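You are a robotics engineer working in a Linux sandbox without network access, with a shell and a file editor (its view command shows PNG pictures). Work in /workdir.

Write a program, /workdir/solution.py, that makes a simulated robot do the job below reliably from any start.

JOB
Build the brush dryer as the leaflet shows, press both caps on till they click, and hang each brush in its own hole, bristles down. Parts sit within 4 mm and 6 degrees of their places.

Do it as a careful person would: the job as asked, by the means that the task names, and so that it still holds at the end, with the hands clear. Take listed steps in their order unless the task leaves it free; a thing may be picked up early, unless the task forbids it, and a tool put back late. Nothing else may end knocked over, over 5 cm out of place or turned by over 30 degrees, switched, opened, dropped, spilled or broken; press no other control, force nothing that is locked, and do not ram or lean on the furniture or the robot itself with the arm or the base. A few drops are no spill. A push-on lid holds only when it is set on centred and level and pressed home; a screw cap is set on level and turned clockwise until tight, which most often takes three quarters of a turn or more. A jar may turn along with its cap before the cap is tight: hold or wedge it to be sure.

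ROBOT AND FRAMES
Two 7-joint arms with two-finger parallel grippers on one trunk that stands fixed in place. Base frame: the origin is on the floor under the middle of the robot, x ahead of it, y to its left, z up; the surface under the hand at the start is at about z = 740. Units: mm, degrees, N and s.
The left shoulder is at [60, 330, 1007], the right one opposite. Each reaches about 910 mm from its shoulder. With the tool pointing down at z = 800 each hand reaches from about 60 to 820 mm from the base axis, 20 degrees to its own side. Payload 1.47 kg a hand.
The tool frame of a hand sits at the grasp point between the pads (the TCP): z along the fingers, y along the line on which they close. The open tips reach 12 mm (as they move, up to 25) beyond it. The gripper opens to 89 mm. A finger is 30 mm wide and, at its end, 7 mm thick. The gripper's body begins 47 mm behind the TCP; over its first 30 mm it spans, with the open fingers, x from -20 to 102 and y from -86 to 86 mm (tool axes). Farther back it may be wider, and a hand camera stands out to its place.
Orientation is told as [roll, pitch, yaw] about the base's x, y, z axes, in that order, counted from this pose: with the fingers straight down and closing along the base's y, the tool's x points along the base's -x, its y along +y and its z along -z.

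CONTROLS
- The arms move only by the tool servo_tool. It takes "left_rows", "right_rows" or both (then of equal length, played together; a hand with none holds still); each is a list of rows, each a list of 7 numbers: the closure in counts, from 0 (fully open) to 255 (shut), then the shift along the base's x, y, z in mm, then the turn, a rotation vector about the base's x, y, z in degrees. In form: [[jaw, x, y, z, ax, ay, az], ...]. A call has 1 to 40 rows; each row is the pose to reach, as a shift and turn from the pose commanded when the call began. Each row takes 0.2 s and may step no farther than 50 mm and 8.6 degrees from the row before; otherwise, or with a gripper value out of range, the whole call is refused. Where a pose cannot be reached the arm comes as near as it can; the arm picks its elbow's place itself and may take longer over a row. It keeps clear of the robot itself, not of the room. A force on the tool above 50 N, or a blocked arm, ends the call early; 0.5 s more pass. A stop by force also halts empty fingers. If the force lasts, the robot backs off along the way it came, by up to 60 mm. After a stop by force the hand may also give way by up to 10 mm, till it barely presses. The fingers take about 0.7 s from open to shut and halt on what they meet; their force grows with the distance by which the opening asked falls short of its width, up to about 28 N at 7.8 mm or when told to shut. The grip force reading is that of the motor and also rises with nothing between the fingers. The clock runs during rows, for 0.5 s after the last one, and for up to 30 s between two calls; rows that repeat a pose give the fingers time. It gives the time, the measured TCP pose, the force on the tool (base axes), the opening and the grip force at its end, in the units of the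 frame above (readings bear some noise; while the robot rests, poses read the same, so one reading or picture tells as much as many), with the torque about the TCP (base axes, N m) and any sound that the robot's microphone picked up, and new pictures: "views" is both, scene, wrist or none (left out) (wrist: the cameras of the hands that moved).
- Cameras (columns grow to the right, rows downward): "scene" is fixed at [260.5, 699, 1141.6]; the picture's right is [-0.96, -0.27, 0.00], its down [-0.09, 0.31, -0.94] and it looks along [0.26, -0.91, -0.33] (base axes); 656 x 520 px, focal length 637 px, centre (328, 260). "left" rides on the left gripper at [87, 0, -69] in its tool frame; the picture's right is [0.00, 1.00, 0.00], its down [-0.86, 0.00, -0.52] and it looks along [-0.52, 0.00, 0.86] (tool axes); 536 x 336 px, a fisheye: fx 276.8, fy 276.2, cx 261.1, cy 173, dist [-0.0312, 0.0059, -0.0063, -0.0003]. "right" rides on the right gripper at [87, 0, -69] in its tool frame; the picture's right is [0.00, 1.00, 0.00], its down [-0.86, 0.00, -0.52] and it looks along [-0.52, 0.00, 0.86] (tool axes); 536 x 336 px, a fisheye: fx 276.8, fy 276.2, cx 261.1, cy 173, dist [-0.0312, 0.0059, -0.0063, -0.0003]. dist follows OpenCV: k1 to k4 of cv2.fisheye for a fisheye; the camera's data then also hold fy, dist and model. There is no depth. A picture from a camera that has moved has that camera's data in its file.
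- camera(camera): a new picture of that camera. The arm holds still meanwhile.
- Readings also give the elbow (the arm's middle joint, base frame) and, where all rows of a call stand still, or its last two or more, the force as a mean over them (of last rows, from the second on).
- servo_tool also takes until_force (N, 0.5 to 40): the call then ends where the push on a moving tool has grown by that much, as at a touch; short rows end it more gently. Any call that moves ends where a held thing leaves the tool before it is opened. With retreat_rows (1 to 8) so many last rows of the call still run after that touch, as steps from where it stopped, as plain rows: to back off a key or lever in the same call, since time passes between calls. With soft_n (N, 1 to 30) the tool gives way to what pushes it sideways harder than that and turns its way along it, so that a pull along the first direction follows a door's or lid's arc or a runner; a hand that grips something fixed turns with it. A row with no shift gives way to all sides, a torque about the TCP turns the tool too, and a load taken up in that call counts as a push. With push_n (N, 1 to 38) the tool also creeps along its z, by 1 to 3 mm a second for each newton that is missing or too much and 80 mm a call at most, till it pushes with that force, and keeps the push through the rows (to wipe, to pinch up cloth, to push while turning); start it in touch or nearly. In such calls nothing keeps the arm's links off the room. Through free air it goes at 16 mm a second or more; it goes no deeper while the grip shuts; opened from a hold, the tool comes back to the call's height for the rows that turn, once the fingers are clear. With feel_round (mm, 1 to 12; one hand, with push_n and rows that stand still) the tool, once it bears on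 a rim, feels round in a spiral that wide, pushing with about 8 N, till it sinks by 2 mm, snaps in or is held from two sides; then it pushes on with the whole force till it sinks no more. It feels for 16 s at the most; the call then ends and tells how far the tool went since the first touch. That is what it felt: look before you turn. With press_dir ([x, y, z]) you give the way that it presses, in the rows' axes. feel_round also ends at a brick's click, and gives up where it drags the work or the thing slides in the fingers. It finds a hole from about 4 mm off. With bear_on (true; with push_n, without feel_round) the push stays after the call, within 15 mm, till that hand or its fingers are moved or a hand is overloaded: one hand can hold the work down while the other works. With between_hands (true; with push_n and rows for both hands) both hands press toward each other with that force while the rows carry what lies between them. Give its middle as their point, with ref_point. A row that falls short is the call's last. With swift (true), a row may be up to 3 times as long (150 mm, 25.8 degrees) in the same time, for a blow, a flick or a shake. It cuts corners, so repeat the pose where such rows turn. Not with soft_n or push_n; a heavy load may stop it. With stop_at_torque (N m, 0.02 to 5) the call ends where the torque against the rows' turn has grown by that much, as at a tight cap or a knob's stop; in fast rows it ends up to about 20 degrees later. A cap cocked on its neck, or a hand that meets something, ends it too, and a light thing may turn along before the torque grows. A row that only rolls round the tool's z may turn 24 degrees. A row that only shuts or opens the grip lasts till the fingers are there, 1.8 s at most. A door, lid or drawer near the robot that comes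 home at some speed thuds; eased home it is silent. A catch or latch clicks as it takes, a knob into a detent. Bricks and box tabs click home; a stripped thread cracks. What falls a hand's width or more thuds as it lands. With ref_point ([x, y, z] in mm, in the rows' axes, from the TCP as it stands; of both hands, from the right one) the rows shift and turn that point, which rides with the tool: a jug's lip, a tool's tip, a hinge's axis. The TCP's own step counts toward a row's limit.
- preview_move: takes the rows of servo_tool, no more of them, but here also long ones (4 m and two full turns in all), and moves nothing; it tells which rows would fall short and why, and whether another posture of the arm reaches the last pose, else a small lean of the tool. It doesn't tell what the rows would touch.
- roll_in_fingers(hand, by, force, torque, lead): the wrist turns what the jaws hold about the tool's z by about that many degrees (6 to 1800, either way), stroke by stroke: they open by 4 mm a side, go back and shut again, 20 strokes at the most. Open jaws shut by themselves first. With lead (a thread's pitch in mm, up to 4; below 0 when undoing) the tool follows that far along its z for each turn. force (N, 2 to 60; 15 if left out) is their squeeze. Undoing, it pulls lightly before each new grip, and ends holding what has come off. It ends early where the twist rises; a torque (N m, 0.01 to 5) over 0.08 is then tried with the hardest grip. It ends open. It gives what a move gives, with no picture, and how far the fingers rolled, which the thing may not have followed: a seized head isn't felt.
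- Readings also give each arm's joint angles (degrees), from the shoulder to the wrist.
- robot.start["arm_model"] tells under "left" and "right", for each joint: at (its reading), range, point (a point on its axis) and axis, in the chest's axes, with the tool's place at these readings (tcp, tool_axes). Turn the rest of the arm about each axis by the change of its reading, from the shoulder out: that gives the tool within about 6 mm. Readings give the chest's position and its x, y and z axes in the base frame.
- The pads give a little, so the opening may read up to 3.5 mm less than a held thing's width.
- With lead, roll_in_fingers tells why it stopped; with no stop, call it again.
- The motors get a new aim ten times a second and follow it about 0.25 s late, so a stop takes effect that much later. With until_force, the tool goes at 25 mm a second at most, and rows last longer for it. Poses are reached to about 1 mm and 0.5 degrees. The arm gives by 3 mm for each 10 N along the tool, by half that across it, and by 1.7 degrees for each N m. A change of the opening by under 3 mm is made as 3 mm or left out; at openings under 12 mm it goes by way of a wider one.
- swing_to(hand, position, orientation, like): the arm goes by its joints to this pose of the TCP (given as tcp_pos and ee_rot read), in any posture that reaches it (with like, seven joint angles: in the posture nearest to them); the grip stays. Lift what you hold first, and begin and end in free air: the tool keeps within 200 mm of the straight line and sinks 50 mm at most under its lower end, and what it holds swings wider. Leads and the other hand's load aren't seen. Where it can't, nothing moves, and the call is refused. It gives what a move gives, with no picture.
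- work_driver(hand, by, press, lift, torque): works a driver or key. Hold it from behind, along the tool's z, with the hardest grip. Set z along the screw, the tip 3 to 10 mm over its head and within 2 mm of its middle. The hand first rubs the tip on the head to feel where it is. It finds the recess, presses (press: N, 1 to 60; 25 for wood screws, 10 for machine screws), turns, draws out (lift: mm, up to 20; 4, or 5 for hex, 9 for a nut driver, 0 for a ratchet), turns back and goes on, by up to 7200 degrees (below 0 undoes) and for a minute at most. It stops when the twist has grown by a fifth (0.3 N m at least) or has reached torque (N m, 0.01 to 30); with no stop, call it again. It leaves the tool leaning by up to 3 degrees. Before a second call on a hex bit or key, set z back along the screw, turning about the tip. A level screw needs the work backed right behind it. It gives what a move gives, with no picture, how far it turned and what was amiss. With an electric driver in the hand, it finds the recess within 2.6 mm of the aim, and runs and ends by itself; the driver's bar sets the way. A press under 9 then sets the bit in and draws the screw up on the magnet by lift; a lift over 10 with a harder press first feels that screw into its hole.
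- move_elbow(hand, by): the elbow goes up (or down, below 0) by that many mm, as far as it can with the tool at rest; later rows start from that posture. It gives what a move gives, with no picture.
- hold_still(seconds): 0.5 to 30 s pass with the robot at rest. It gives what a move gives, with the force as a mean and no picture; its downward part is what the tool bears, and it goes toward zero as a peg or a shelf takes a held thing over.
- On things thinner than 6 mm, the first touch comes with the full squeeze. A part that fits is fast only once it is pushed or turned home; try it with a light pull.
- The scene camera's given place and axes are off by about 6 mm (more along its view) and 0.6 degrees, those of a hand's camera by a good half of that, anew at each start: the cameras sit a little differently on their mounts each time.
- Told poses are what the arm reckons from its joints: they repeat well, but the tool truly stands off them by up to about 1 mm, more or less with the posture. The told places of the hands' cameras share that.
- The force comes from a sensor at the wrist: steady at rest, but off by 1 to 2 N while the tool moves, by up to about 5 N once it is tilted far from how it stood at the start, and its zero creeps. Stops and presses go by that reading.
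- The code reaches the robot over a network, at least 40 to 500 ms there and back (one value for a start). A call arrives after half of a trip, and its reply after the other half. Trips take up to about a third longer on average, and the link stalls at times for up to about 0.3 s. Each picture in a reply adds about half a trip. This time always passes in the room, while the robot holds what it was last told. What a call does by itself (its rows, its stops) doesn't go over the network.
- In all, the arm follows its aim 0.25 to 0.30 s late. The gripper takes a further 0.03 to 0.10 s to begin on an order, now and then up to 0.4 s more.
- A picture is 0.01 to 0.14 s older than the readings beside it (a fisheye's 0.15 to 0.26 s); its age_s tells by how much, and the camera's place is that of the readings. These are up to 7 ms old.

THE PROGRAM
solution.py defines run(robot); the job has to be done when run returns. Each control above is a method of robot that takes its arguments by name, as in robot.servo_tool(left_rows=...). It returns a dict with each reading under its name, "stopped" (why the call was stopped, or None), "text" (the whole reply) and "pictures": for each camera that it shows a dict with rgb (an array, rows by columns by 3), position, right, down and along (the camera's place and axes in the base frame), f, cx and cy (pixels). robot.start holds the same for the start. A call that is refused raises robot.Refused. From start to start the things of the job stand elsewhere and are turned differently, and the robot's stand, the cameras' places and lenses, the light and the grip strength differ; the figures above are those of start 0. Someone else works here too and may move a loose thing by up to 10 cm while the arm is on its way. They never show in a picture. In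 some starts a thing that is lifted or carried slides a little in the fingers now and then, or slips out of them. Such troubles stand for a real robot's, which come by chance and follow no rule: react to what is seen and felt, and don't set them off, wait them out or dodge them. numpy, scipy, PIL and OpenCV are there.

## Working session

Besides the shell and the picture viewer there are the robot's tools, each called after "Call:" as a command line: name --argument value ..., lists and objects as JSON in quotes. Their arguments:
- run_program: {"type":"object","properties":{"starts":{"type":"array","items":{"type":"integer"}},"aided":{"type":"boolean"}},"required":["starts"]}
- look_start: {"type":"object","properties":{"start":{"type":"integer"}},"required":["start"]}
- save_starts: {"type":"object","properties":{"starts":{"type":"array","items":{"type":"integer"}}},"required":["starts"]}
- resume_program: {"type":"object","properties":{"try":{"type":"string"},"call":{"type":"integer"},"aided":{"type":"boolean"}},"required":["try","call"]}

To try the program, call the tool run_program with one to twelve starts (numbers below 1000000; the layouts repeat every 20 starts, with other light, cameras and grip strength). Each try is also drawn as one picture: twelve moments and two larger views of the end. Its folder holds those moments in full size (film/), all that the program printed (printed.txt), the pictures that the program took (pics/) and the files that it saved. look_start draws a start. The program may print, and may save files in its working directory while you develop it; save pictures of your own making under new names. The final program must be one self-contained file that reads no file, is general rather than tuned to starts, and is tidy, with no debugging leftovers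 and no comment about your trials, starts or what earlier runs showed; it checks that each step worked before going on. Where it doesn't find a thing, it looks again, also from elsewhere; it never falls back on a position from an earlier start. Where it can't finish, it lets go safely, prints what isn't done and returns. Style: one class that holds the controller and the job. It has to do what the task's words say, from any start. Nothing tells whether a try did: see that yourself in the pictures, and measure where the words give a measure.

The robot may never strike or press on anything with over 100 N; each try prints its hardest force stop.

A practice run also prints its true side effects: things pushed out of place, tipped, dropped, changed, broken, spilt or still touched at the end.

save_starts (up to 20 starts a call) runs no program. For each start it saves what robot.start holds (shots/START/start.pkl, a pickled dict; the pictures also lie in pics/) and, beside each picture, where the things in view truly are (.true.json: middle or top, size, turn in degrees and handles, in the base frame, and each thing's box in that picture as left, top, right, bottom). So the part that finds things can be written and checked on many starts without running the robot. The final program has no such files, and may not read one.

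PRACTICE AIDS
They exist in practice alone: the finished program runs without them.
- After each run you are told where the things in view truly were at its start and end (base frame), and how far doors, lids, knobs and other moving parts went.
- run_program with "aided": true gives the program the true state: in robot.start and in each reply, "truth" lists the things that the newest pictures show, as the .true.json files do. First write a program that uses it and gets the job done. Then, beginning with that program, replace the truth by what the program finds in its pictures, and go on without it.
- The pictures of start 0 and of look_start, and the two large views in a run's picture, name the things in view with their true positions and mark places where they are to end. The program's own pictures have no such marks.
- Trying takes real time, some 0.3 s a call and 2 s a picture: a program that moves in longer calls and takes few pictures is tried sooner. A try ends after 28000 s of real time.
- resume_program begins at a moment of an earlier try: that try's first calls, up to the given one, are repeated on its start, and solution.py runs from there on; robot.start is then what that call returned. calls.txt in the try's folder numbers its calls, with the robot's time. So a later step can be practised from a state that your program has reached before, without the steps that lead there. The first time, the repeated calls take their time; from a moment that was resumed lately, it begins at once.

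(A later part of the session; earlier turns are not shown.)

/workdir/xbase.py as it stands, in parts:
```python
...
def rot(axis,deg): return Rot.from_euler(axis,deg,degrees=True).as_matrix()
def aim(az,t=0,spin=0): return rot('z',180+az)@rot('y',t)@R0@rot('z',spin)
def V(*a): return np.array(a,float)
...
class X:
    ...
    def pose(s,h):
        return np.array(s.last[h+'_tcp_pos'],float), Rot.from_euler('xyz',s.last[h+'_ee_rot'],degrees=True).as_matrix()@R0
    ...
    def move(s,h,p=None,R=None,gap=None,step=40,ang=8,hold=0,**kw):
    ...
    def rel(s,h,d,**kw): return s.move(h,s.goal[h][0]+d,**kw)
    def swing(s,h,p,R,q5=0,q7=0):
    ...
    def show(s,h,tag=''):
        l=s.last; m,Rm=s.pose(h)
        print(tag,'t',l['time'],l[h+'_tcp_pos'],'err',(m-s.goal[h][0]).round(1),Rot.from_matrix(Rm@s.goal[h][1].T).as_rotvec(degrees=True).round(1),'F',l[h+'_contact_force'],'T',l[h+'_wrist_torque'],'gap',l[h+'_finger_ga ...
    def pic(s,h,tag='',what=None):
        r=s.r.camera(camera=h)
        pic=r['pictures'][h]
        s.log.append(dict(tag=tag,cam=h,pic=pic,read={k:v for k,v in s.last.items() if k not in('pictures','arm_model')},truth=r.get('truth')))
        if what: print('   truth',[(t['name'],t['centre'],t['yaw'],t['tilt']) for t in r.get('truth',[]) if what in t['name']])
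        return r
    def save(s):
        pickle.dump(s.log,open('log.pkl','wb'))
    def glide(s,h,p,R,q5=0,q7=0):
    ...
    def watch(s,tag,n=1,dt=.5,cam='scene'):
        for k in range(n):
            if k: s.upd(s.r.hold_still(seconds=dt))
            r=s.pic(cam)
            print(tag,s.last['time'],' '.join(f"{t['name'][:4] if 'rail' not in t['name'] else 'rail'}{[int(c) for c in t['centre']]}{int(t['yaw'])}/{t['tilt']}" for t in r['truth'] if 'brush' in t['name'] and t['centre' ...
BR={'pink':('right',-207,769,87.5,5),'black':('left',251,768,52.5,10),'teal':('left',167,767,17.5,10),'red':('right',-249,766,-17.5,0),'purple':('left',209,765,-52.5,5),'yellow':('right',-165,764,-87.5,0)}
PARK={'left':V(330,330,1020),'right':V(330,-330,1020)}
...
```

View /workdir/v/a.png

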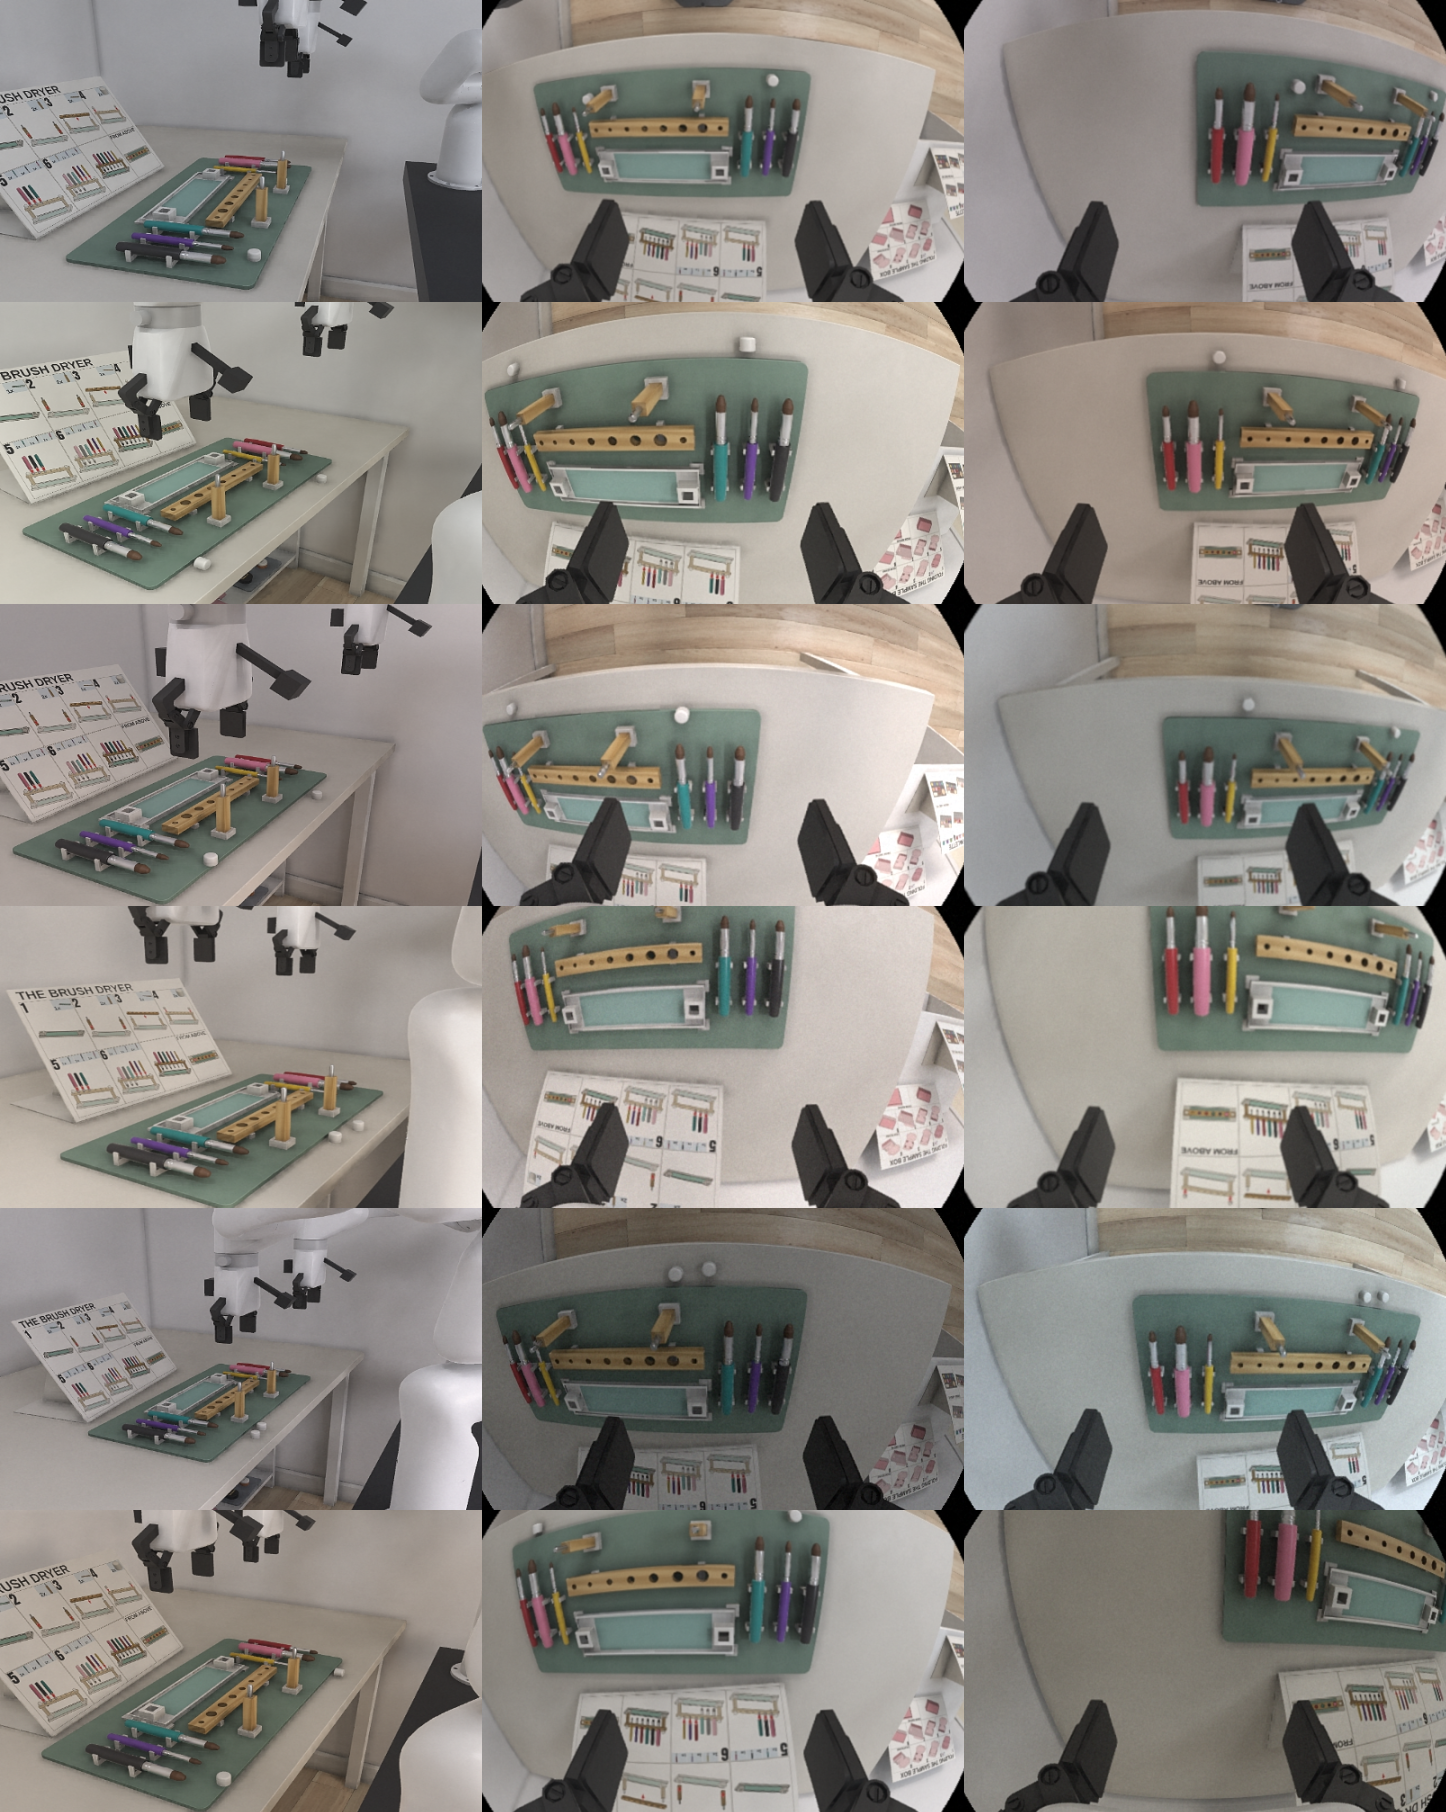

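```bash
cd /workdir && df -h . | tail -1 && du -sh runs && cat > ex5.py <<'E'
import sys, io
class Quiet:
    def __init__(s): s.f=open('full.txt','w')
    def write(s,t): s.f.write(t)
    def flush(s): s.f.flush()
def say(*a): print(*a); print(*a,file=OUT)
def run(robot):
    global OUT
    OUT=sys.stdout; sys.stdout=Quiet()
    x=X(robot)
    try: job(x,robot)
    finally: x.save(); sys.stdout.flush(); sys.stdout=OUT
def near(r,name,p):
    c=[t for t in r.get('truth',[]) if name in t['name']]
    return min(c,key=lambda t:np.linalg.norm(V(*t['centre'])-p)) if c else None
def inhand(x,h,name,tag):
    r=x.pic(h,tag); m,Rm=x.pose(h); t=near(r,name,m)
    if t is None: say(tag,'not seen'); return None
    return (V(*t['centre'])-m)@Rm,t
def cmp(tag,a,b):
    if a is None or b is None: return
    if np.abs(a[0]-b[0]).max()>1.6: say('SLID',tag,a[0].round(1),b[0].round(1),a[1]['tilt'],b[1]['tilt'])
def job(x,robot):
    T=robot.start['truth']
    for c in ('left','right','scene'): x.log.append(dict(tag='start',cam=c,pic=robot.start['pictures'][c],read={k:v for k,v in robot.start.items() if k not in('pictures','arm_model')},truth=T))
    bx,by,_=[t for t in T if 'board' in t['name']][0]['centre']
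    D=aim(0); up=V(0,0,1); park=PARK
    upd=x.upd
    def upd2(r):
        if r.get('stopped') and 'as much as was asked' not in r['stopped']: say('STOP',r['time'],r['stopped'][:150])
        if 'thud' in r['text'] or 'out of reach' in r['text']: say('NOTE',r['time'],[l[:100] for l in r['text'].split('\n') if 'thud' in l or 'reach' in l])
        return upd(r)
    x.upd=upd2
    for h in park: x.swing(h,park[h],D)
    bx+=.4; fx=bx+55
    seen={}
    for h,sg in (('left',1),('right',-1)):
        x.move(h,V(bx-80,by+250*sg,990),D); r=x.pic(h,'wide'); T=T+r['truth']
        c=V(bx-40,by+90*sg,990)
        for az in (0,90*sg,-90*sg):
            x.move(h,c,aim(az)); r=x.pic(h,'survey'); T=T+r['truth']
        x.move(h,c+V(-30,0,-30),aim(0,25)); x.pic(h,'survey')
        x.move(h,park[h],D)
    for h,sg in (('left',1),('right',-1)):
        p=V(bx-104,by+85*sg,822)
        x.move(h,V(fx,by+118*sg,920),D,gap=60);x.move(h,V(fx,by+118*sg,860)); x.pic(h,'socket look'); x.rel(h,up*60)
        x.move(h,p+up*98,D); x.move(h,p+up*70,D); r=x.pic(h,'post look')
        t=near(r,'square post',p)
        if np.abs(V(*t['centre'])[:2]-p[:2]).max()>1.5: say('MOVED',t)
        x.move(h,p,step=20,gap=40)
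        x.move(h,gap=0,hold=3); a=inhand(x,h,'square post','post gripped')
        x.rel(h,up*45,step=15)
        s=V(fx,by+118*sg,822+26+4)
        x.move(h,s+up*15); x.move(h,s,step=5); cmp('post',a,inhand(x,h,'square post','post above'))
        x.rel(h,-up*30,step=2,until_force=6); x.show(h,'ins')
        if x.pose(h)[0][2]>840:
            x.move(h,hold=2,push_n=12,feel_round=4); x.show(h,'felt'); say('felt post')
        x.rel(h,-up*30,step=2,until_force=15); x.show(h,'ins2')
        x.move(h,gap=36,hold=2); x.rel(h,up*80); x.pic(h,'post set','post')
        x.move(h,park[h])
    h='left' if by>0 else 'right'; R=aim(-90 if by>0 else 90)
    p=V(bx-38,by,778)
    x.move(h,V(fx-20,by,930),R,gap=60); x.pic(h,'pins look')
    x.move(h,p+up*150,R); x.move(h,p+up*70,R); r=x.pic(h,'rail look')
    t=near(r,'brush rail',p)
    if np.abs(V(*t['centre'])[:2]-p[:2]).max()>1.5: say('MOVED',t)
    x.move(h,p,step=20,gap=46)
    x.move(h,gap=0,hold=3); a=inhand(x,h,'brush rail','rail gripped')
    x.rel(h,up*125,step=25)
    x.move(h,V(fx,by,903)); x.move(h,V(fx,by,890),step=5); cmp('rail',a,inhand(x,h,'brush rail','rail above'))
    x.rel(h,-up*45,step=2,until_force=8); x.show(h,'ins')
    if x.pose(h)[0][2]>862: say('rail high',x.pose(h)[0])
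    x.move(h,gap=46,hold=2); x.rel(h,up*80); x.pic(h,'rail set','rail')
    x.move(h,park[h],D); x.swing(h,park[h],D)
    caps=[]
    for t in T[::-1]:
        if 'cap' in t['name'] and all(np.linalg.norm(V(*t['centre'])-c)>10 for c in caps): caps.append(V(*t['centre']))
    caps=sorted(caps[:2],key=lambda c:-c[1])
    for (h,sg),c in zip((('left',1),('right',-1)),caps):
        x.move(h,V(c[0],c[1],950),D,gap=60); r=x.pic(h,'cap high')
        for k in range(3):
            x.move(h,V(c[0],c[1],830)); r=x.pic(h,'cap look')
            t=near(r,'post cap',c); d=V(*t['centre'])-c; c=V(*t['centre'])
            if np.linalg.norm(d)<2: break
            say('MOVED cap',d,t['tilt'])
        pin=V(fx,by+118*sg,0)
        if t['tilt']>45:
            say('lying',t['yaw'])
            for az in (90,-90):
                x.move(h,V(c[0],c[1],840),aim(az)); x.pic(h,'lying look')
            x.move(h,V(c[0],c[1],950),D); x.move(h,park[h]); continue
        p=c+up*(25-8.5+4)
        x.move(h,p,step=10,gap=34,until_force=4); x.show(h,'at cap')
        x.move(h,gap=0,hold=3); a=inhand(x,h,'post cap','cap gripped')
        if x.last[h+'_finger_gap']<15: say('missed cap',a); x.move(h,gap=40); x.rel(h,up*180); x.move(h,park[h]); continue
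        x.rel(h,up*140,step=25)
        x.move(h,pin+up*915); x.move(h,pin+up*898,step=5); cmp('cap',a,inhand(x,h,'post cap','cap above'))
        x.rel(h,-up*30,step=2,until_force=5); x.show(h,'ins')
        x.move(h,gap=30,hold=2); x.rel(h,up*25); x.pic(h,'cap rests'); x.move(h,gap=0,hold=2)
        x.rel(h,-up*20,step=2,until_force=4); x.show(h,'on cap')
        for f in (12,20,26,32,38):
            r=x.move(h,hold=7,push_n=f); x.show(h,'pushed')
            if 'snap' in r['text'] or 'click' in r['text']: say('snap at',f); break
        x.move(h,pin+up*930,D,gap=60); x.pic(h,'cap set','cap')
        x.move(h,park[h])
    for n,(h,y,z,hy,az) in BR.items():
        roll={'teal':-15,'yellow':15}.get(n,0)
        R=rot('x',roll)@D; g=V(bx+11,by+y,z); p=g-16*R[:,2]
        x.move(h,V(p[0],p[1]-roll*3,1020),R,gap=50)
        x.move(h,p-R[:,2]*100,R); r=x.pic(h,n+' look')
        t=near(r,n,g)
        if abs(t['centre'][1]-g[1])>1.5: say('MOVED',t)
        x.move(h,p,step=20,gap=34); x.show(h,'at '+n)
        x.move(h,gap=0,hold=3); a=inhand(x,h,n,n+' gripped')
        x.rel(h,up*20,step=10); x.move(h,V(p[0]-40,p[1]-roll*3,1000))
        R=aim(az,90)
        hole=V(fx,by+hy,852)
        x.glide(h,hole+V(-70,0,170),R,-120,130)
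        x.move(h,hole+up*135-16*R[:,2]); x.move(h,hole+up*118-16*R[:,2],step=5); x.show(h,'above'); cmp(n,a,inhand(x,h,n,n+' above'))
        x.rel(h,-up*82,step=3,until_force=4); x.show(h,'ins')
        if x.pose(h)[0][2]>900: say(n,'high',x.pose(h)[0])
        w=x.last[h+'_finger_gap']
        x.move(h,gap=w+7,hold=2); x.show(h,'open'); x.rel(h,-R[:,2]*40,step=10); x.pic(h,n+' set')
        x.rel(h,V(-20,0,130))
        x.glide(h,park[h],D); x.swing(h,park[h],D)
    x.watch('end',2,2)
E
cat xbase.py ex5.py > solution.py && python3 -c "import solution"
```

```text
/dev/vda        252G  1.8G   80G   3% /
386M	runs
```

Call:
run_program --starts '[3,4,6,8,10,11,12,14,15,16,18,22]' --aided true

```text
start 3: the program crashed; ended at 217 s after 146 calls; force stops 1, the hardest at 50 N; side effects: none; picture: runs/012_start3/film.png
truly, at the start (base frame, mm): brush rail middle [530.0, -5.0, 765.0], turned -90.0 degrees; square post middle [464.0, 80.0, 802.0], turned -90.0 degrees; square post middle [464.0, -90.0, 802.0], turned -90.0 degrees; pink blush brush middle [550.0, -212.0, 769.0], turned -90.0 degrees; black buffing brush middle [553.0, 246.0, 768.0], turned -90.0 degrees; teal contour brush middle [552.0, 162.0, 767.0], turned -90.0 degrees; red concealer brush middle [555.0, -254.0, 766.0], turned -90.0 degrees; purple blending brush middle [554.0, 204.0, 765.0], turned -90.0 degrees; yellow liner brush middle [558.0, -170.0, 764.0], turned -90.0 degrees; post cap middle [549.0, 318.0, 749.0], turned -1.0 degrees; post cap middle [528.0, -311.0, 749.0], turned -175.0 degrees; green work board middle [568.0, -5.0, 756.0], turned -90.0 degrees; dryer foot middle [623.0, -5.0, 761.0], turned -90.0 degrees; dryer leaflet middle [853.0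, 26.0, 873.0], turned -99.0 degrees
truly, at the end (base frame, mm): brush rail middle [638.0, 10.0, 765.0], turned -104.0 degrees; square post middle [590.0, 109.0, 802.0], turned -104.0 degrees; square post middle [551.0, -57.0, 802.0], turned -103.0 degrees; pink blush brush middle [605.0, -196.0, 769.0], turned -102.0 degrees; black buffing brush middle [715.0, 248.0, 768.0], turned -102.0 degrees; teal contour brush middle [695.0, 168.0, 767.0], turned -103.0 degrees; red concealer brush middle [601.0, -238.0, 766.0], turned -103.0 degrees; purple blending brush middle [707.0, 208.0, 765.0], turned -103.0 degrees; yellow liner brush middle [623.0, -158.0, 764.0], turned -104.0 degrees; post cap middle [549.0, 318.0, 749.0], turned -1.0 degrees; post cap middle [647.0, -147.0, 760.0], turned -93.0 degrees
_z': [756.0, 782.0]}
STOP 192.6 stopped in row 2 (right hand): the force on the tool passed its limit at 50 N (the readings are from after the stop); the commanded pose is now the me
NOTE 198.6 ['right hand out of reach, approached as far as the arm can: row 13 (row 13: the arm would meet the ot']
NOTE 199.5 ['right hand out of reach, approached as far as the arm can: row 1 (row 1: the arm would meet the othe']
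NOTE 200.3 ['right hand out of reach, approached as far as the arm can: row 1 (row 1: the arm would meet the othe']
SLID pink [ 23.4 -13.   27.2] [-249.9   76.1  113. ] 91 90
NOTE 201.4 ['right hand out of reach, approached as far as the arm can: row 2 (row 2: the arm would meet the othe']
pink high [ 598.3  -52.5 1013.6]
NOTE 203.7 ['right hand out of reach, approached as far as the arm can: row 1 (row 1: the arm would meet the othe']
NOTE 204.6 ['right hand out of reach, approached as far as the arm can: row 1 (row 1: the arm would meet the othe']
NOTE 210.7 ['left hand out of reach, approached as far as the arm can: row 2 (row 2: the arm would meet the robot']
NOTE 211.5 ['left hand out of reach, approached as far as the arm can: row 1 (row 1: the arm would meet the robot']
MOVED {'name': 'black buffing brush', 'centre': [715.0, 248.0, 768.0], 'size': [21.0, 21.0, 162.0], 'yaw': -102.0, 'tilt': 90, 'foot_top_z': [756.0, 780.0]}
NOTE 213.0 ['left hand out of reach, approached as far as the arm can: row 1 (row 1: the arm would meet the robot']
NOTE 216.8 ['left hand out of reach, approached as far as the arm can: row 1 (row 1: the arm would meet the robot']
Traceback (most recent call last):
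  File "solution.py", line 130, in run
    try: job(x,robot)
         ~~~^^^^^^^^^
  File "solution.py", line 237, in job
    x.glide(h,hole+V(-70,0,170),R,-120,130)
    ~~~~~~~^^^^^^^^^^^^^^^^^^^^^^^^^^^^^^^^
  File "solution.py", line 91, in glide
    r=s.upd(s.r.servo_tool(**{h+'_rows':[[float(x) for x in r] for r in rows]}))
            ~~~~~~~~~~~~~~^^^^^^^^^^^^^^^^^^^^^^^^^^^^^^^^^^^^^^^^^^^^^^^^^^^^^
Refused: the rows must be a list of 1 to 40 entries

start 4: the program ran to its end; ended at 391 s after 234 calls; force stops 0; side effects: none; picture: runs/012_start4/film.png
truly, at the start (base frame, mm): brush rail middle [430.0, -55.0, 765.0], turned -90.0 degrees; square post middle [364.0, 30.0, 802.0], turned -90.0 degrees; square post middle [364.0, -140.0, 802.0], turned -90.0 degrees; pink blush brush middle [450.0, -262.0, 769.0], turned -90.0 degrees; black buffing brush middle [453.0, 196.0, 768.0], turned -90.0 degrees; teal contour brush middle [452.0, 112.0, 767.0], turned -90.0 degrees; red concealer brush middle [455.0, -304.0, 766.0], turned -90.0 degrees; purple blending brush middle [454.0, 154.0, 765.0], turned -90.0 degrees; yellow liner brush middle [458.0, -220.0, 764.0], turned -90.0 degrees; post cap middle [345.0, -92.0, 756.0], turned 93.0 degrees; post cap middle [304.0, -14.0, 749.0], turned -116.0 degrees; dryer foot middle [523.0, -55.0, 761.0], turned -90.0 degrees; green work board middle [468.0, -55.0, 756.0], turned -90.0 degrees; dryer leaflet middle [774.0, -14.0, 873.0], turned -96.0 degrees
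truly, at the end (base frame, mm): brush rail middle [561.0, -57.0, 823.0], turned -107.0 degrees; square post middle [364.0, 30.0, 802.0], turned -90.0 degrees; square post middle [525.0, -170.0, 809.0], turned -90.0 degrees; pink blush brush middle [434.0, -90.0, 759.0], turned -149.0 degrees; black buffing brush middle [453.0, 196.0, 768.0], turned -90.0 degrees; teal contour brush middle [414.0, -1.0, 771.0], turned -64.0 degrees; red concealer brush middle [468.0, -25.0, 769.0], turned -87.0 degrees; purple blending brush middle [478.0, -114.0, 770.0], turned -86.0 degrees; yellow liner brush middle [661.0, -104.0, 746.0], turned -4.0 degrees; post cap middle [304.0, -14.0, 749.0], turned -116.0 degrees; green work board middle [468.0, -55.0, 756.0], turned -90.0 degrees; dryer foot middle [523.0, -54.0, 761.0], turned -90.0 degrees
ch, approached as far as the arm can: row 1 (row 1: joint 7 at its end (1 is at ']
NOTE 23.4 ['left hand out of reach, approached as far as the arm can: row 1 (row 1: joint 7 at its end (1 is at ']
NOTE 42.4 ['left hand out of reach, approached as far as the arm can: row 1 (row 1: joint 7 at its end (1 is at ']
NOTE 46.4 ['left hand out of reach, approached as far as the arm can: row 1 (row 1: joint 7 at its end (1 is at ']
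NOTE 47.3 ['left hand out of reach, approached as far as the arm can: row 1 (row 1: joint 7 at its end (1 is at ']
NOTE 49.0 ['left hand out of reach, approached as far as the arm can: row 4 (row 4: joint 7 at its end (1 is at ']
SLID post [111.7  -5.   87.3] [162.5  -6.7  50.2] 0 0
NOTE 130.2 ['left hand out of reach, approached as far as the arm can: row 7 (row 7: joint 2, 7 at its end (1 is ']
NOTE 131.4 ['left hand out of reach, approached as far as the arm can: row 1 (row 1: joint 2, 7 at its end (1 is ']
NOTE 133.1 ['left hand out of reach, approached as far as the arm can: row 1 (row 1: joint 2, 7 at its end (1 is ']
missed cap (array([215.59593339, -99.64918997, 250.63577647]), {'name': 'post cap', 'centre': [304.0, -14.0, 749.0], 'size': [19.0, 19.0, 17.0], 'yaw': -116.0, 'tilt': 0, 'foot_top_z': [740.0, 757.0]})
NOTE 184.1 ['heard: thud, thud']
NOTE 196.2 ['right hand out of reach, approached as far as the arm can: row 12 (row 12: the arm would meet the ot']
NOTE 197.1 ['right hand out of reach, approached as far as the arm can: row 1 (row 1: the arm would meet the othe']
NOTE 198.0 ['right hand out of reach, approached as far as the arm can: row 1 (row 1: the arm would meet the othe']
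pink high [ 500.8 -150.3  921.4]
NOTE 209.1 ['right hand out of reach, approached as far as the arm can: row 2 (row 2: the arm would meet the othe']
NOTE 214.9 ['left hand out of reach, approached as far as the arm can: row 3 (row 3: the arm would meet the robot']
NOTE 215.8 ['left hand out of reach, approached as far as the arm can: row 1 (row 1: the arm would meet the robot']
NOTE 217.5 ['left hand out of reach, approached as far as the arm can: row 1 (row 1: the arm would meet the robot']
NOTE 221.7 ['left hand out of reach, approached as far as the arm can: row 1 (row 1: the arm would meet the robot']
NOTE 229.3 ['left hand out of reach, approached as far as the arm can: row 34 (row 34: the arm would meet the rob']
SLID black [  92.3 -119.1  250.7] [-171.1 -230.4   43.5] 90 90
teal high [508.9 -39.6 929.4]
yellow high [ 507.7 -141.6  947.8]

start 6: the program crashed; ended at 121 s after 76 calls; force stops 0; side effects: none; picture: runs/012_start6/film.png
truly, at the start (base frame, mm): brush rail middle [480.0, 45.0, 765.0], turned -90.0 degrees; square post middle [414.0, 130.0, 802.0], turned -90.0 degrees; square post middle [414.0, -40.0, 802.0], turned -90.0 degrees; pink blush brush middle [500.0, -162.0, 769.0], turned -90.0 degrees; black buffing brush middle [503.0, 296.0, 768.0], turned -90.0 degrees; teal contour brush middle [502.0, 212.0, 767.0], turned -90.0 degrees; red concealer brush middle [505.0, -204.0, 766.0], turned -90.0 degrees; purple blending brush middle [504.0, 254.0, 765.0], turned -90.0 degrees; yellow liner brush middle [508.0, -120.0, 764.0], turned -90.0 degrees; post cap middle [480.0, 345.0, 749.0], turned -25.0 degrees; post cap middle [416.0, -278.0, 749.0], turned 34.0 degrees; green work board middle [518.0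, 45.0, 756.0], turned -90.0 degrees; dryer foot middle [573.0, 45.0, 761.0], turned -90.0 degrees
truly, at the end (base frame, mm): brush rail middle [480.0, 45.0, 765.0], turned -90.0 degrees; square post middle [414.0, 130.0, 802.0], turned -90.0 degrees; square post middle [574.0, -73.0, 808.0], turned -90.0 degrees; pink blush brush middle [500.0, -162.0, 769.0], turned -90.0 degrees; black buffing brush middle [503.0, 296.0, 768.0], turned -90.0 degrees; teal contour brush middle [502.0, 212.0, 767.0], turned -90.0 degrees; red concealer brush middle [505.0, -204.0, 766.0], turned -90.0 degrees; purple blending brush middle [504.0, 254.0, 765.0], turned -90.0 degrees; yellow liner brush middle [508.0, -120.0, 764.0], turned -90.0 degrees; post cap middle [480.0, 345.0, 749.0], turned -25.0 degrees; post cap middle [416.0, -278.0, 749.0], turned 34.0 degrees; green work board middle [518.0, 45.0, 756.0], turned -90.0 degrees; dryer foot middle [573.0, 45.0, 761.0], turned -90.0 degrees
rm can: row 1 (row 1: joint 7 at its end (1 is at ']
NOTE 47.7 ['left hand out of reach, approached as far as the arm can: row 1 (row 1: joint 7 at its end (1 is at ']
NOTE 48.6 ['left hand out of reach, approached as far as the arm can: row 1 (row 1: joint 7 at its end (1 is at ']
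NOTE 50.6 ['left hand out of reach, approached as far as the arm can: row 5 (row 5: joint 7 at its end (1 is at ']
NOTE 55.3 ['left hand out of reach, approached as far as the arm can: row 2 (row 2: joint 7 at its end (1 is at ']
NOTE 56.5 ['left hand out of reach, approached as far as the arm can: row 2 (row 2: joint 7 at its end (1 is at ']
SLID post [ 36.5  12.4 155.2] [ 67.8  15.7 162.3] 0 0
NOTE 73.2 ['left hand out of reach, approached as far as the arm can: row 3 (row 3: joint 7 at its end (1 is at ']
felt post
NOTE 75.9 ['left hand out of reach, approached as far as the arm can: row 10 (row 10: joint 7 at its end (1 is a']
NOTE 111.9 ['left hand out of reach, approached as far as the arm can: row 4 (row 4: joint 2, 7 at its end (1 is ']
NOTE 113.1 ['left hand out of reach, approached as far as the arm can: row 1 (row 1: joint 2, 7 at its end (1 is ']
NOTE 114.1 ['left hand out of reach, approached as far as the arm can: row 1 (row 1: joint 2, 7 at its end (1 is ']
NOTE 115.8 ['left hand out of reach, approached as far as the arm can: row 1 (row 1: joint 2, 7 at its end (1 is ']
NOTE 120.7 ['left hand out of reach, approached as far as the arm can: row 1 (row 1: the arm would meet the robot']
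Traceback (most recent call last):
  File "solution.py", line 130, in run
    try: job(x,robot)
         ~~~^^^^^^^^^
  File "solution.py", line 189, in job
    x.move(h,V(fx,by,903)); x.move(h,V(fx,by,890),step=5); cmp('rail',a,inhand(x,h,'brush rail','rail above'))
                            ~~~~~~^^^^^^^^^^^^^^^^^^^^^^^
  File "solution.py", line 51, in move
    r=s.upd(s.r.servo_tool(**{h+'_rows':[[float(x) for x in r] for r in rows]},**kw))
            ~~~~~~~~~~~~~~^^^^^^^^^^^^^^^^^^^^^^^^^^^^^^^^^^^^^^^^^^^^^^^^^^^^^^^^^^
Refused: the rows must be a list of 1 to 40 entries

start 8: the program crashed; ended at 226 s after 145 calls; force stops 0; side effects: dryer cap2 on the floor; picture: runs/012_start8/film.png
truly, at the start (base frame, mm): brush rail middle [480.0, -55.0, 765.0], turned -90.0 degrees; square post middle [414.0, 30.0, 802.0], turned -90.0 degrees; square post middle [414.0, -140.0, 802.0], turned -90.0 degrees; pink blush brush middle [500.0, -262.0, 769.0], turned -90.0 degrees; black buffing brush middle [503.0, 196.0, 768.0], turned -90.0 degrees; teal contour brush middle [502.0, 112.0, 767.0], turned -90.0 degrees; red concealer brush middle [505.0, -304.0, 766.0], turned -90.0 degrees; purple blending brush middle [504.0, 154.0, 765.0], turned -90.0 degrees; yellow liner brush middle [508.0, -220.0, 764.0], turned -90.0 degrees; post cap middle [538.0, 258.0, 749.0], turned -168.0 degrees; post cap middle [355.0, -175.0, 749.0], turned 41.0 degrees; green work board middle [518.0, -55.0, 756.0], turned -90.0 degrees; dryer foot middle [573.0, -55.0, 761.0], turned -90.0 degrees
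truly, at the end (base frame, mm): brush rail middle [602.0, -55.0, 826.0], turned -103.0 degrees; square post middle [414.0, 30.0, 802.0], turned -90.0 degrees; square post middle [575.0, -170.0, 809.0], turned -90.0 degrees; pink blush brush middle [479.0, -39.0, 759.0], turned -26.0 degrees; black buffing brush middle [503.0, 196.0, 768.0], turned -90.0 degrees; teal contour brush middle [502.0, 112.0, 767.0], turned -90.0 degrees; red concealer brush middle [505.0, -304.0, 766.0], turned -90.0 degrees; purple blending brush middle [504.0, 154.0, 765.0], turned -90.0 degrees; yellow liner brush middle [508.0, -220.0, 764.0], turned -90.0 degrees; post cap middle [538.0, 258.0, 749.0], turned -168.0 degrees; green work board middle [518.0, -55.0, 756.0], turned -90.0 degrees
 at its end (1 is at ']
NOTE 131.7 ['left hand out of reach, approached as far as the arm can: row 1 (row 1: joint 2, 7 at its end (1 is ']
NOTE 133.7 ['left hand out of reach, approached as far as the arm can: row 1 (row 1: joint 2, 7 at its end (1 is ']
missed cap (array([ -10.48707979, -141.20835287,  244.16550174]), {'name': 'post cap', 'centre': [538.0, 258.0, 749.0], 'size': [19.0, 19.0, 17.0], 'yaw': -168.0, 'tilt': 0, 'foot_top_z': [740.0, 757.0]})
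NOTE 138.8 ['left hand out of reach, approached as far as the arm can: row 5 (row 5: the arm would meet the robot']
NOTE 161.1 ['heard: thud']
NOTE 162.0 ['heard: thud']
NOTE 198.8 ['right hand out of reach, approached as far as the arm can: row 14 (row 14: the arm would meet the ot']
NOTE 199.7 ['right hand out of reach, approached as far as the arm can: row 1 (row 1: the arm would meet the othe']
NOTE 200.7 ['right hand out of reach, approached as far as the arm can: row 1 (row 1: the arm would meet the othe']
pink high [ 549.2 -108.5  933.1]
NOTE 212.0 ['right hand out of reach, approached as far as the arm can: row 1 (row 1: the arm would meet the othe']
NOTE 218.4 ['left hand out of reach, approached as far as the arm can: row 2 (row 2: the arm would meet the robot']
NOTE 219.4 ['left hand out of reach, approached as far as the arm can: row 1 (row 1: the arm would meet the robot']
NOTE 221.2 ['left hand out of reach, approached as far as the arm can: row 1 (row 1: the arm would meet the robot']
NOTE 225.6 ['left hand out of reach, approached as far as the arm can: row 1 (row 1: the arm would meet the robot']
Traceback (most recent call last):
  File "solution.py", line 130, in run
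    try: job(x,robot)
         ~~~^^^^^^^^^
  File "solution.py", line 237, in job
    x.glide(h,hole+V(-70,0,170),R,-120,130)
    ~~~~~~~^^^^^^^^^^^^^^^^^^^^^^^^^^^^^^^^
  File "solution.py", line 91, in glide
    r=s.upd(s.r.servo_tool(**{h+'_rows':[[float(x) for x in r] for r in rows]}))
            ~~~~~~~~~~~~~~^^^^^^^^^^^^^^^^^^^^^^^^^^^^^^^^^^^^^^^^^^^^^^^^^^^^^
Refused: the rows must be a list of 1 to 40 entries

start 10: the program crashed; ended at 189 s after 130 calls; force stops 0; side effects: none; picture: runs/012_start10/film.png
truly, at the start (base frame, mm): brush rail middle [530.0, -5.0, 765.0], turned -90.0 degrees; square post middle [464.0, 80.0, 802.0], turned -90.0 degrees; square post middle [464.0, -90.0, 802.0], turned -90.0 degrees; pink blush brush middle [550.0, -212.0, 769.0], turned -90.0 degrees; black buffing brush middle [553.0, 246.0, 768.0], turned -90.0 degrees; teal contour brush middle [552.0, 162.0, 767.0], turned -90.0 degrees; red concealer brush middle [555.0, -254.0, 766.0], turned -90.0 degrees; purple blending brush middle [554.0, 204.0, 765.0], turned -90.0 degrees; yellow liner brush middle [558.0, -170.0, 764.0], turned -90.0 degrees; post cap middle [403.0, 135.0, 749.0], turned 27.0 degrees; post cap middle [409.0, 91.0, 749.0], turned -96.0 degrees; green work board middle [568.0, -5.0, 756.0], turned -90.0 degrees; dryer foot middle [623.0, -5.0, 761.0], turned -90.0 degrees
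truly, at the end (base frame, mm): brush rail middle [667.0, 32.0, 765.0], turned -100.0 degrees; square post middle [621.0, 112.0, 803.0], turned -100.0 degrees; square post middle [593.0, -55.0, 803.0], turned -100.0 degrees; pink blush brush middle [650.0, -188.0, 769.0], turned -101.0 degrees; black buffing brush middle [729.0, 263.0, 768.0], turned -99.0 degrees; teal contour brush middle [714.0, 180.0, 767.0], turned -99.0 degrees; red concealer brush middle [681.0, -52.0, 756.0], turned -17.0 degrees; purple blending brush middle [723.0, 221.0, 765.0], turned -99.0 degrees; yellow liner brush middle [664.0, -149.0, 764.0], turned -99.0 degrees; post cap middle [403.0, 135.0, 749.0], turned 27.0 degrees; post cap middle [409.0, 91.0, 749.0], turned -96.0 degrees
', 'centre': [409.0, 91.0, 749.0], 'size': [19.0, 19.0, 17.0], 'yaw': -96.0, 'tilt': 0, 'foot_top_z': [740.0, 757.0]})
MOVED {'name': 'pink blush brush', 'centre': [650.0, -188.0, 769.0], 'size': [23.0, 23.0, 168.0], 'yaw': -99.0, 'tilt': 90, 'foot_top_z': [756.0, 782.0]}
NOTE 168.2 ['right hand out of reach, approached as far as the arm can: row 13 (row 13: the arm would meet the ot']
NOTE 169.0 ['right hand out of reach, approached as far as the arm can: row 1 (row 1: the arm would meet the othe']
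NOTE 169.9 ['right hand out of reach, approached as far as the arm can: row 1 (row 1: the arm would meet the othe']
SLID pink [ 69.4 -31.8  16.4] [-230.6   32.5  154.1] 90 90
NOTE 171.2 ['right hand out of reach, approached as far as the arm can: row 2 (row 2: the arm would meet the othe']
pink high [ 600.9  -66.3 1014.4]
NOTE 172.6 ['heard: thud']
NOTE 173.4 ['right hand out of reach, approached as far as the arm can: row 1 (row 1: the arm would meet the othe']
NOTE 181.2 ['left hand out of reach, approached as far as the arm can: row 2 (row 2: the arm would meet the robot']
NOTE 182.1 ['left hand out of reach, approached as far as the arm can: row 1 (row 1: the arm would meet the robot']
MOVED {'name': 'black buffing brush', 'centre': [729.0, 263.0, 768.0], 'size': [21.0, 21.0, 162.0], 'yaw': -99.0, 'tilt': 90, 'foot_top_z': [756.0, 780.0]}
NOTE 183.7 ['left hand out of reach, approached as far as the arm can: row 1 (row 1: the arm would meet the robot']
NOTE 188.3 ['left hand out of reach, approached as far as the arm can: row 1 (row 1: the arm would meet the robot']
Traceback (most recent call last):
  File "solution.py", line 130, in run
    try: job(x,robot)
         ~~~^^^^^^^^^
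  File "solution.py", line 237, in job
    x.glide(h,hole+V(-70,0,170),R,-120,130)
    ~~~~~~~^^^^^^^^^^^^^^^^^^^^^^^^^^^^^^^^
  File "solution.py", line 91, in glide
    r=s.upd(s.r.servo_tool(**{h+'_rows':[[float(x) for x in r] for r in rows]}))
            ~~~~~~~~~~~~~~^^^^^^^^^^^^^^^^^^^^^^^^^^^^^^^^^^^^^^^^^^^^^^^^^^^^^
Refused: the rows must be a list of 1 to 40 entries

start 11: the program ran to its end; ended at 414 s after 234 calls; force stops 0; side effects: none; picture: runs/012_start11/film.png
truly, at the start (base frame, mm): brush rail middle [430.0, -55.0, 765.0], turned -90.0 degrees; square post middle [364.0, 30.0, 802.0], turned -90.0 degrees; square post middle [364.0, -140.0, 802.0], turned -90.0 degrees; pink blush brush middle [450.0, -262.0, 769.0], turned -90.0 degrees; black buffing brush middle [453.0, 196.0, 768.0], turned -90.0 degrees; teal contour brush middle [452.0, 112.0, 767.0], turned -90.0 degrees; red concealer brush middle [455.0, -304.0, 766.0], turned -90.0 degrees; purple blending brush middle [454.0, 154.0, 765.0], turned -90.0 degrees; yellow liner brush middle [458.0, -220.0, 764.0], turned -90.0 degrees; post cap middle [455.0, 261.0, 749.0], turned 76.0 degrees; post cap middle [300.0, -48.0, 749.0], turned -136.0 degrees; green work board middle [468.0, -55.0, 756.0], turned -90.0 degrees; dryer foot middle [523.0, -55.0, 761.0], turned -90.0 degrees
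truly, at the end (base frame, mm): brush rail middle [560.0, -57.0, 825.0], turned -106.0 degrees; square post middle [364.0, 30.0, 802.0], turned -90.0 degrees; square post middle [526.0, -170.0, 809.0], turned -90.0 degrees; pink blush brush middle [428.0, -45.0, 759.0], turned 156.0 degrees; black buffing brush middle [453.0, 196.0, 768.0], turned -90.0 degrees; teal contour brush middle [477.0, -73.0, 767.0], turned -31.0 degrees; red concealer brush middle [445.0, -163.0, 761.0], turned 93.0 degrees; purple blending brush middle [481.0, -143.0, 766.0], turned -87.0 degrees; yellow liner brush middle [598.0, -115.0, 754.0], turned -16.0 degrees; post cap middle [455.0, 261.0, 749.0], turned 76.0 degrees; post cap middle [555.0, -220.0, 756.0], turned -112.0 degrees; green work board middle [468.0, -55.0, 756.0], turned -90.0 degrees; dryer foot middle [524.0, -55.0, 761.0], turned -90.0 degrees
 hand out of reach, approached as far as the arm can: row 1 (row 1: joint 7 at its end (1 is at ']
NOTE 43.2 ['left hand out of reach, approached as far as the arm can: row 1 (row 1: joint 7 at its end (1 is at ']
NOTE 47.4 ['left hand out of reach, approached as far as the arm can: row 1 (row 1: joint 7 at its end (1 is at ']
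NOTE 48.3 ['left hand out of reach, approached as far as the arm can: row 1 (row 1: joint 7 at its end (1 is at ']
NOTE 50.0 ['left hand out of reach, approached as far as the arm can: row 3 (row 3: joint 7 at its end (1 is at ']
SLID post [119.2  -5.3  91.9] [162.4  -6.1  50.2] 0 0
SLID post [-0.6  0.2 19.4] [-0.3 -0.5 21.7] 0 0
NOTE 135.4 ['left hand out of reach, approached as far as the arm can: row 9 (row 9: joint 2, 7 at its end (1 is ']
NOTE 136.7 ['left hand out of reach, approached as far as the arm can: row 1 (row 1: joint 2, 7 at its end (1 is ']
NOTE 138.6 ['left hand out of reach, approached as far as the arm can: row 1 (row 1: joint 2, 7 at its end (1 is ']
missed cap (array([ 14.64528522, -90.65560167, 242.98487094]), {'name': 'post cap', 'centre': [455.0, 261.0, 749.0], 'size': [19.0, 19.0, 17.0], 'yaw': 76.0, 'tilt': 0, 'foot_top_z': [740.0, 757.0]})
NOTE 204.7 ['right hand out of reach, approached as far as the arm can: row 13 (row 13: the arm would meet the ot']
NOTE 205.6 ['right hand out of reach, approached as far as the arm can: row 1 (row 1: the arm would meet the othe']
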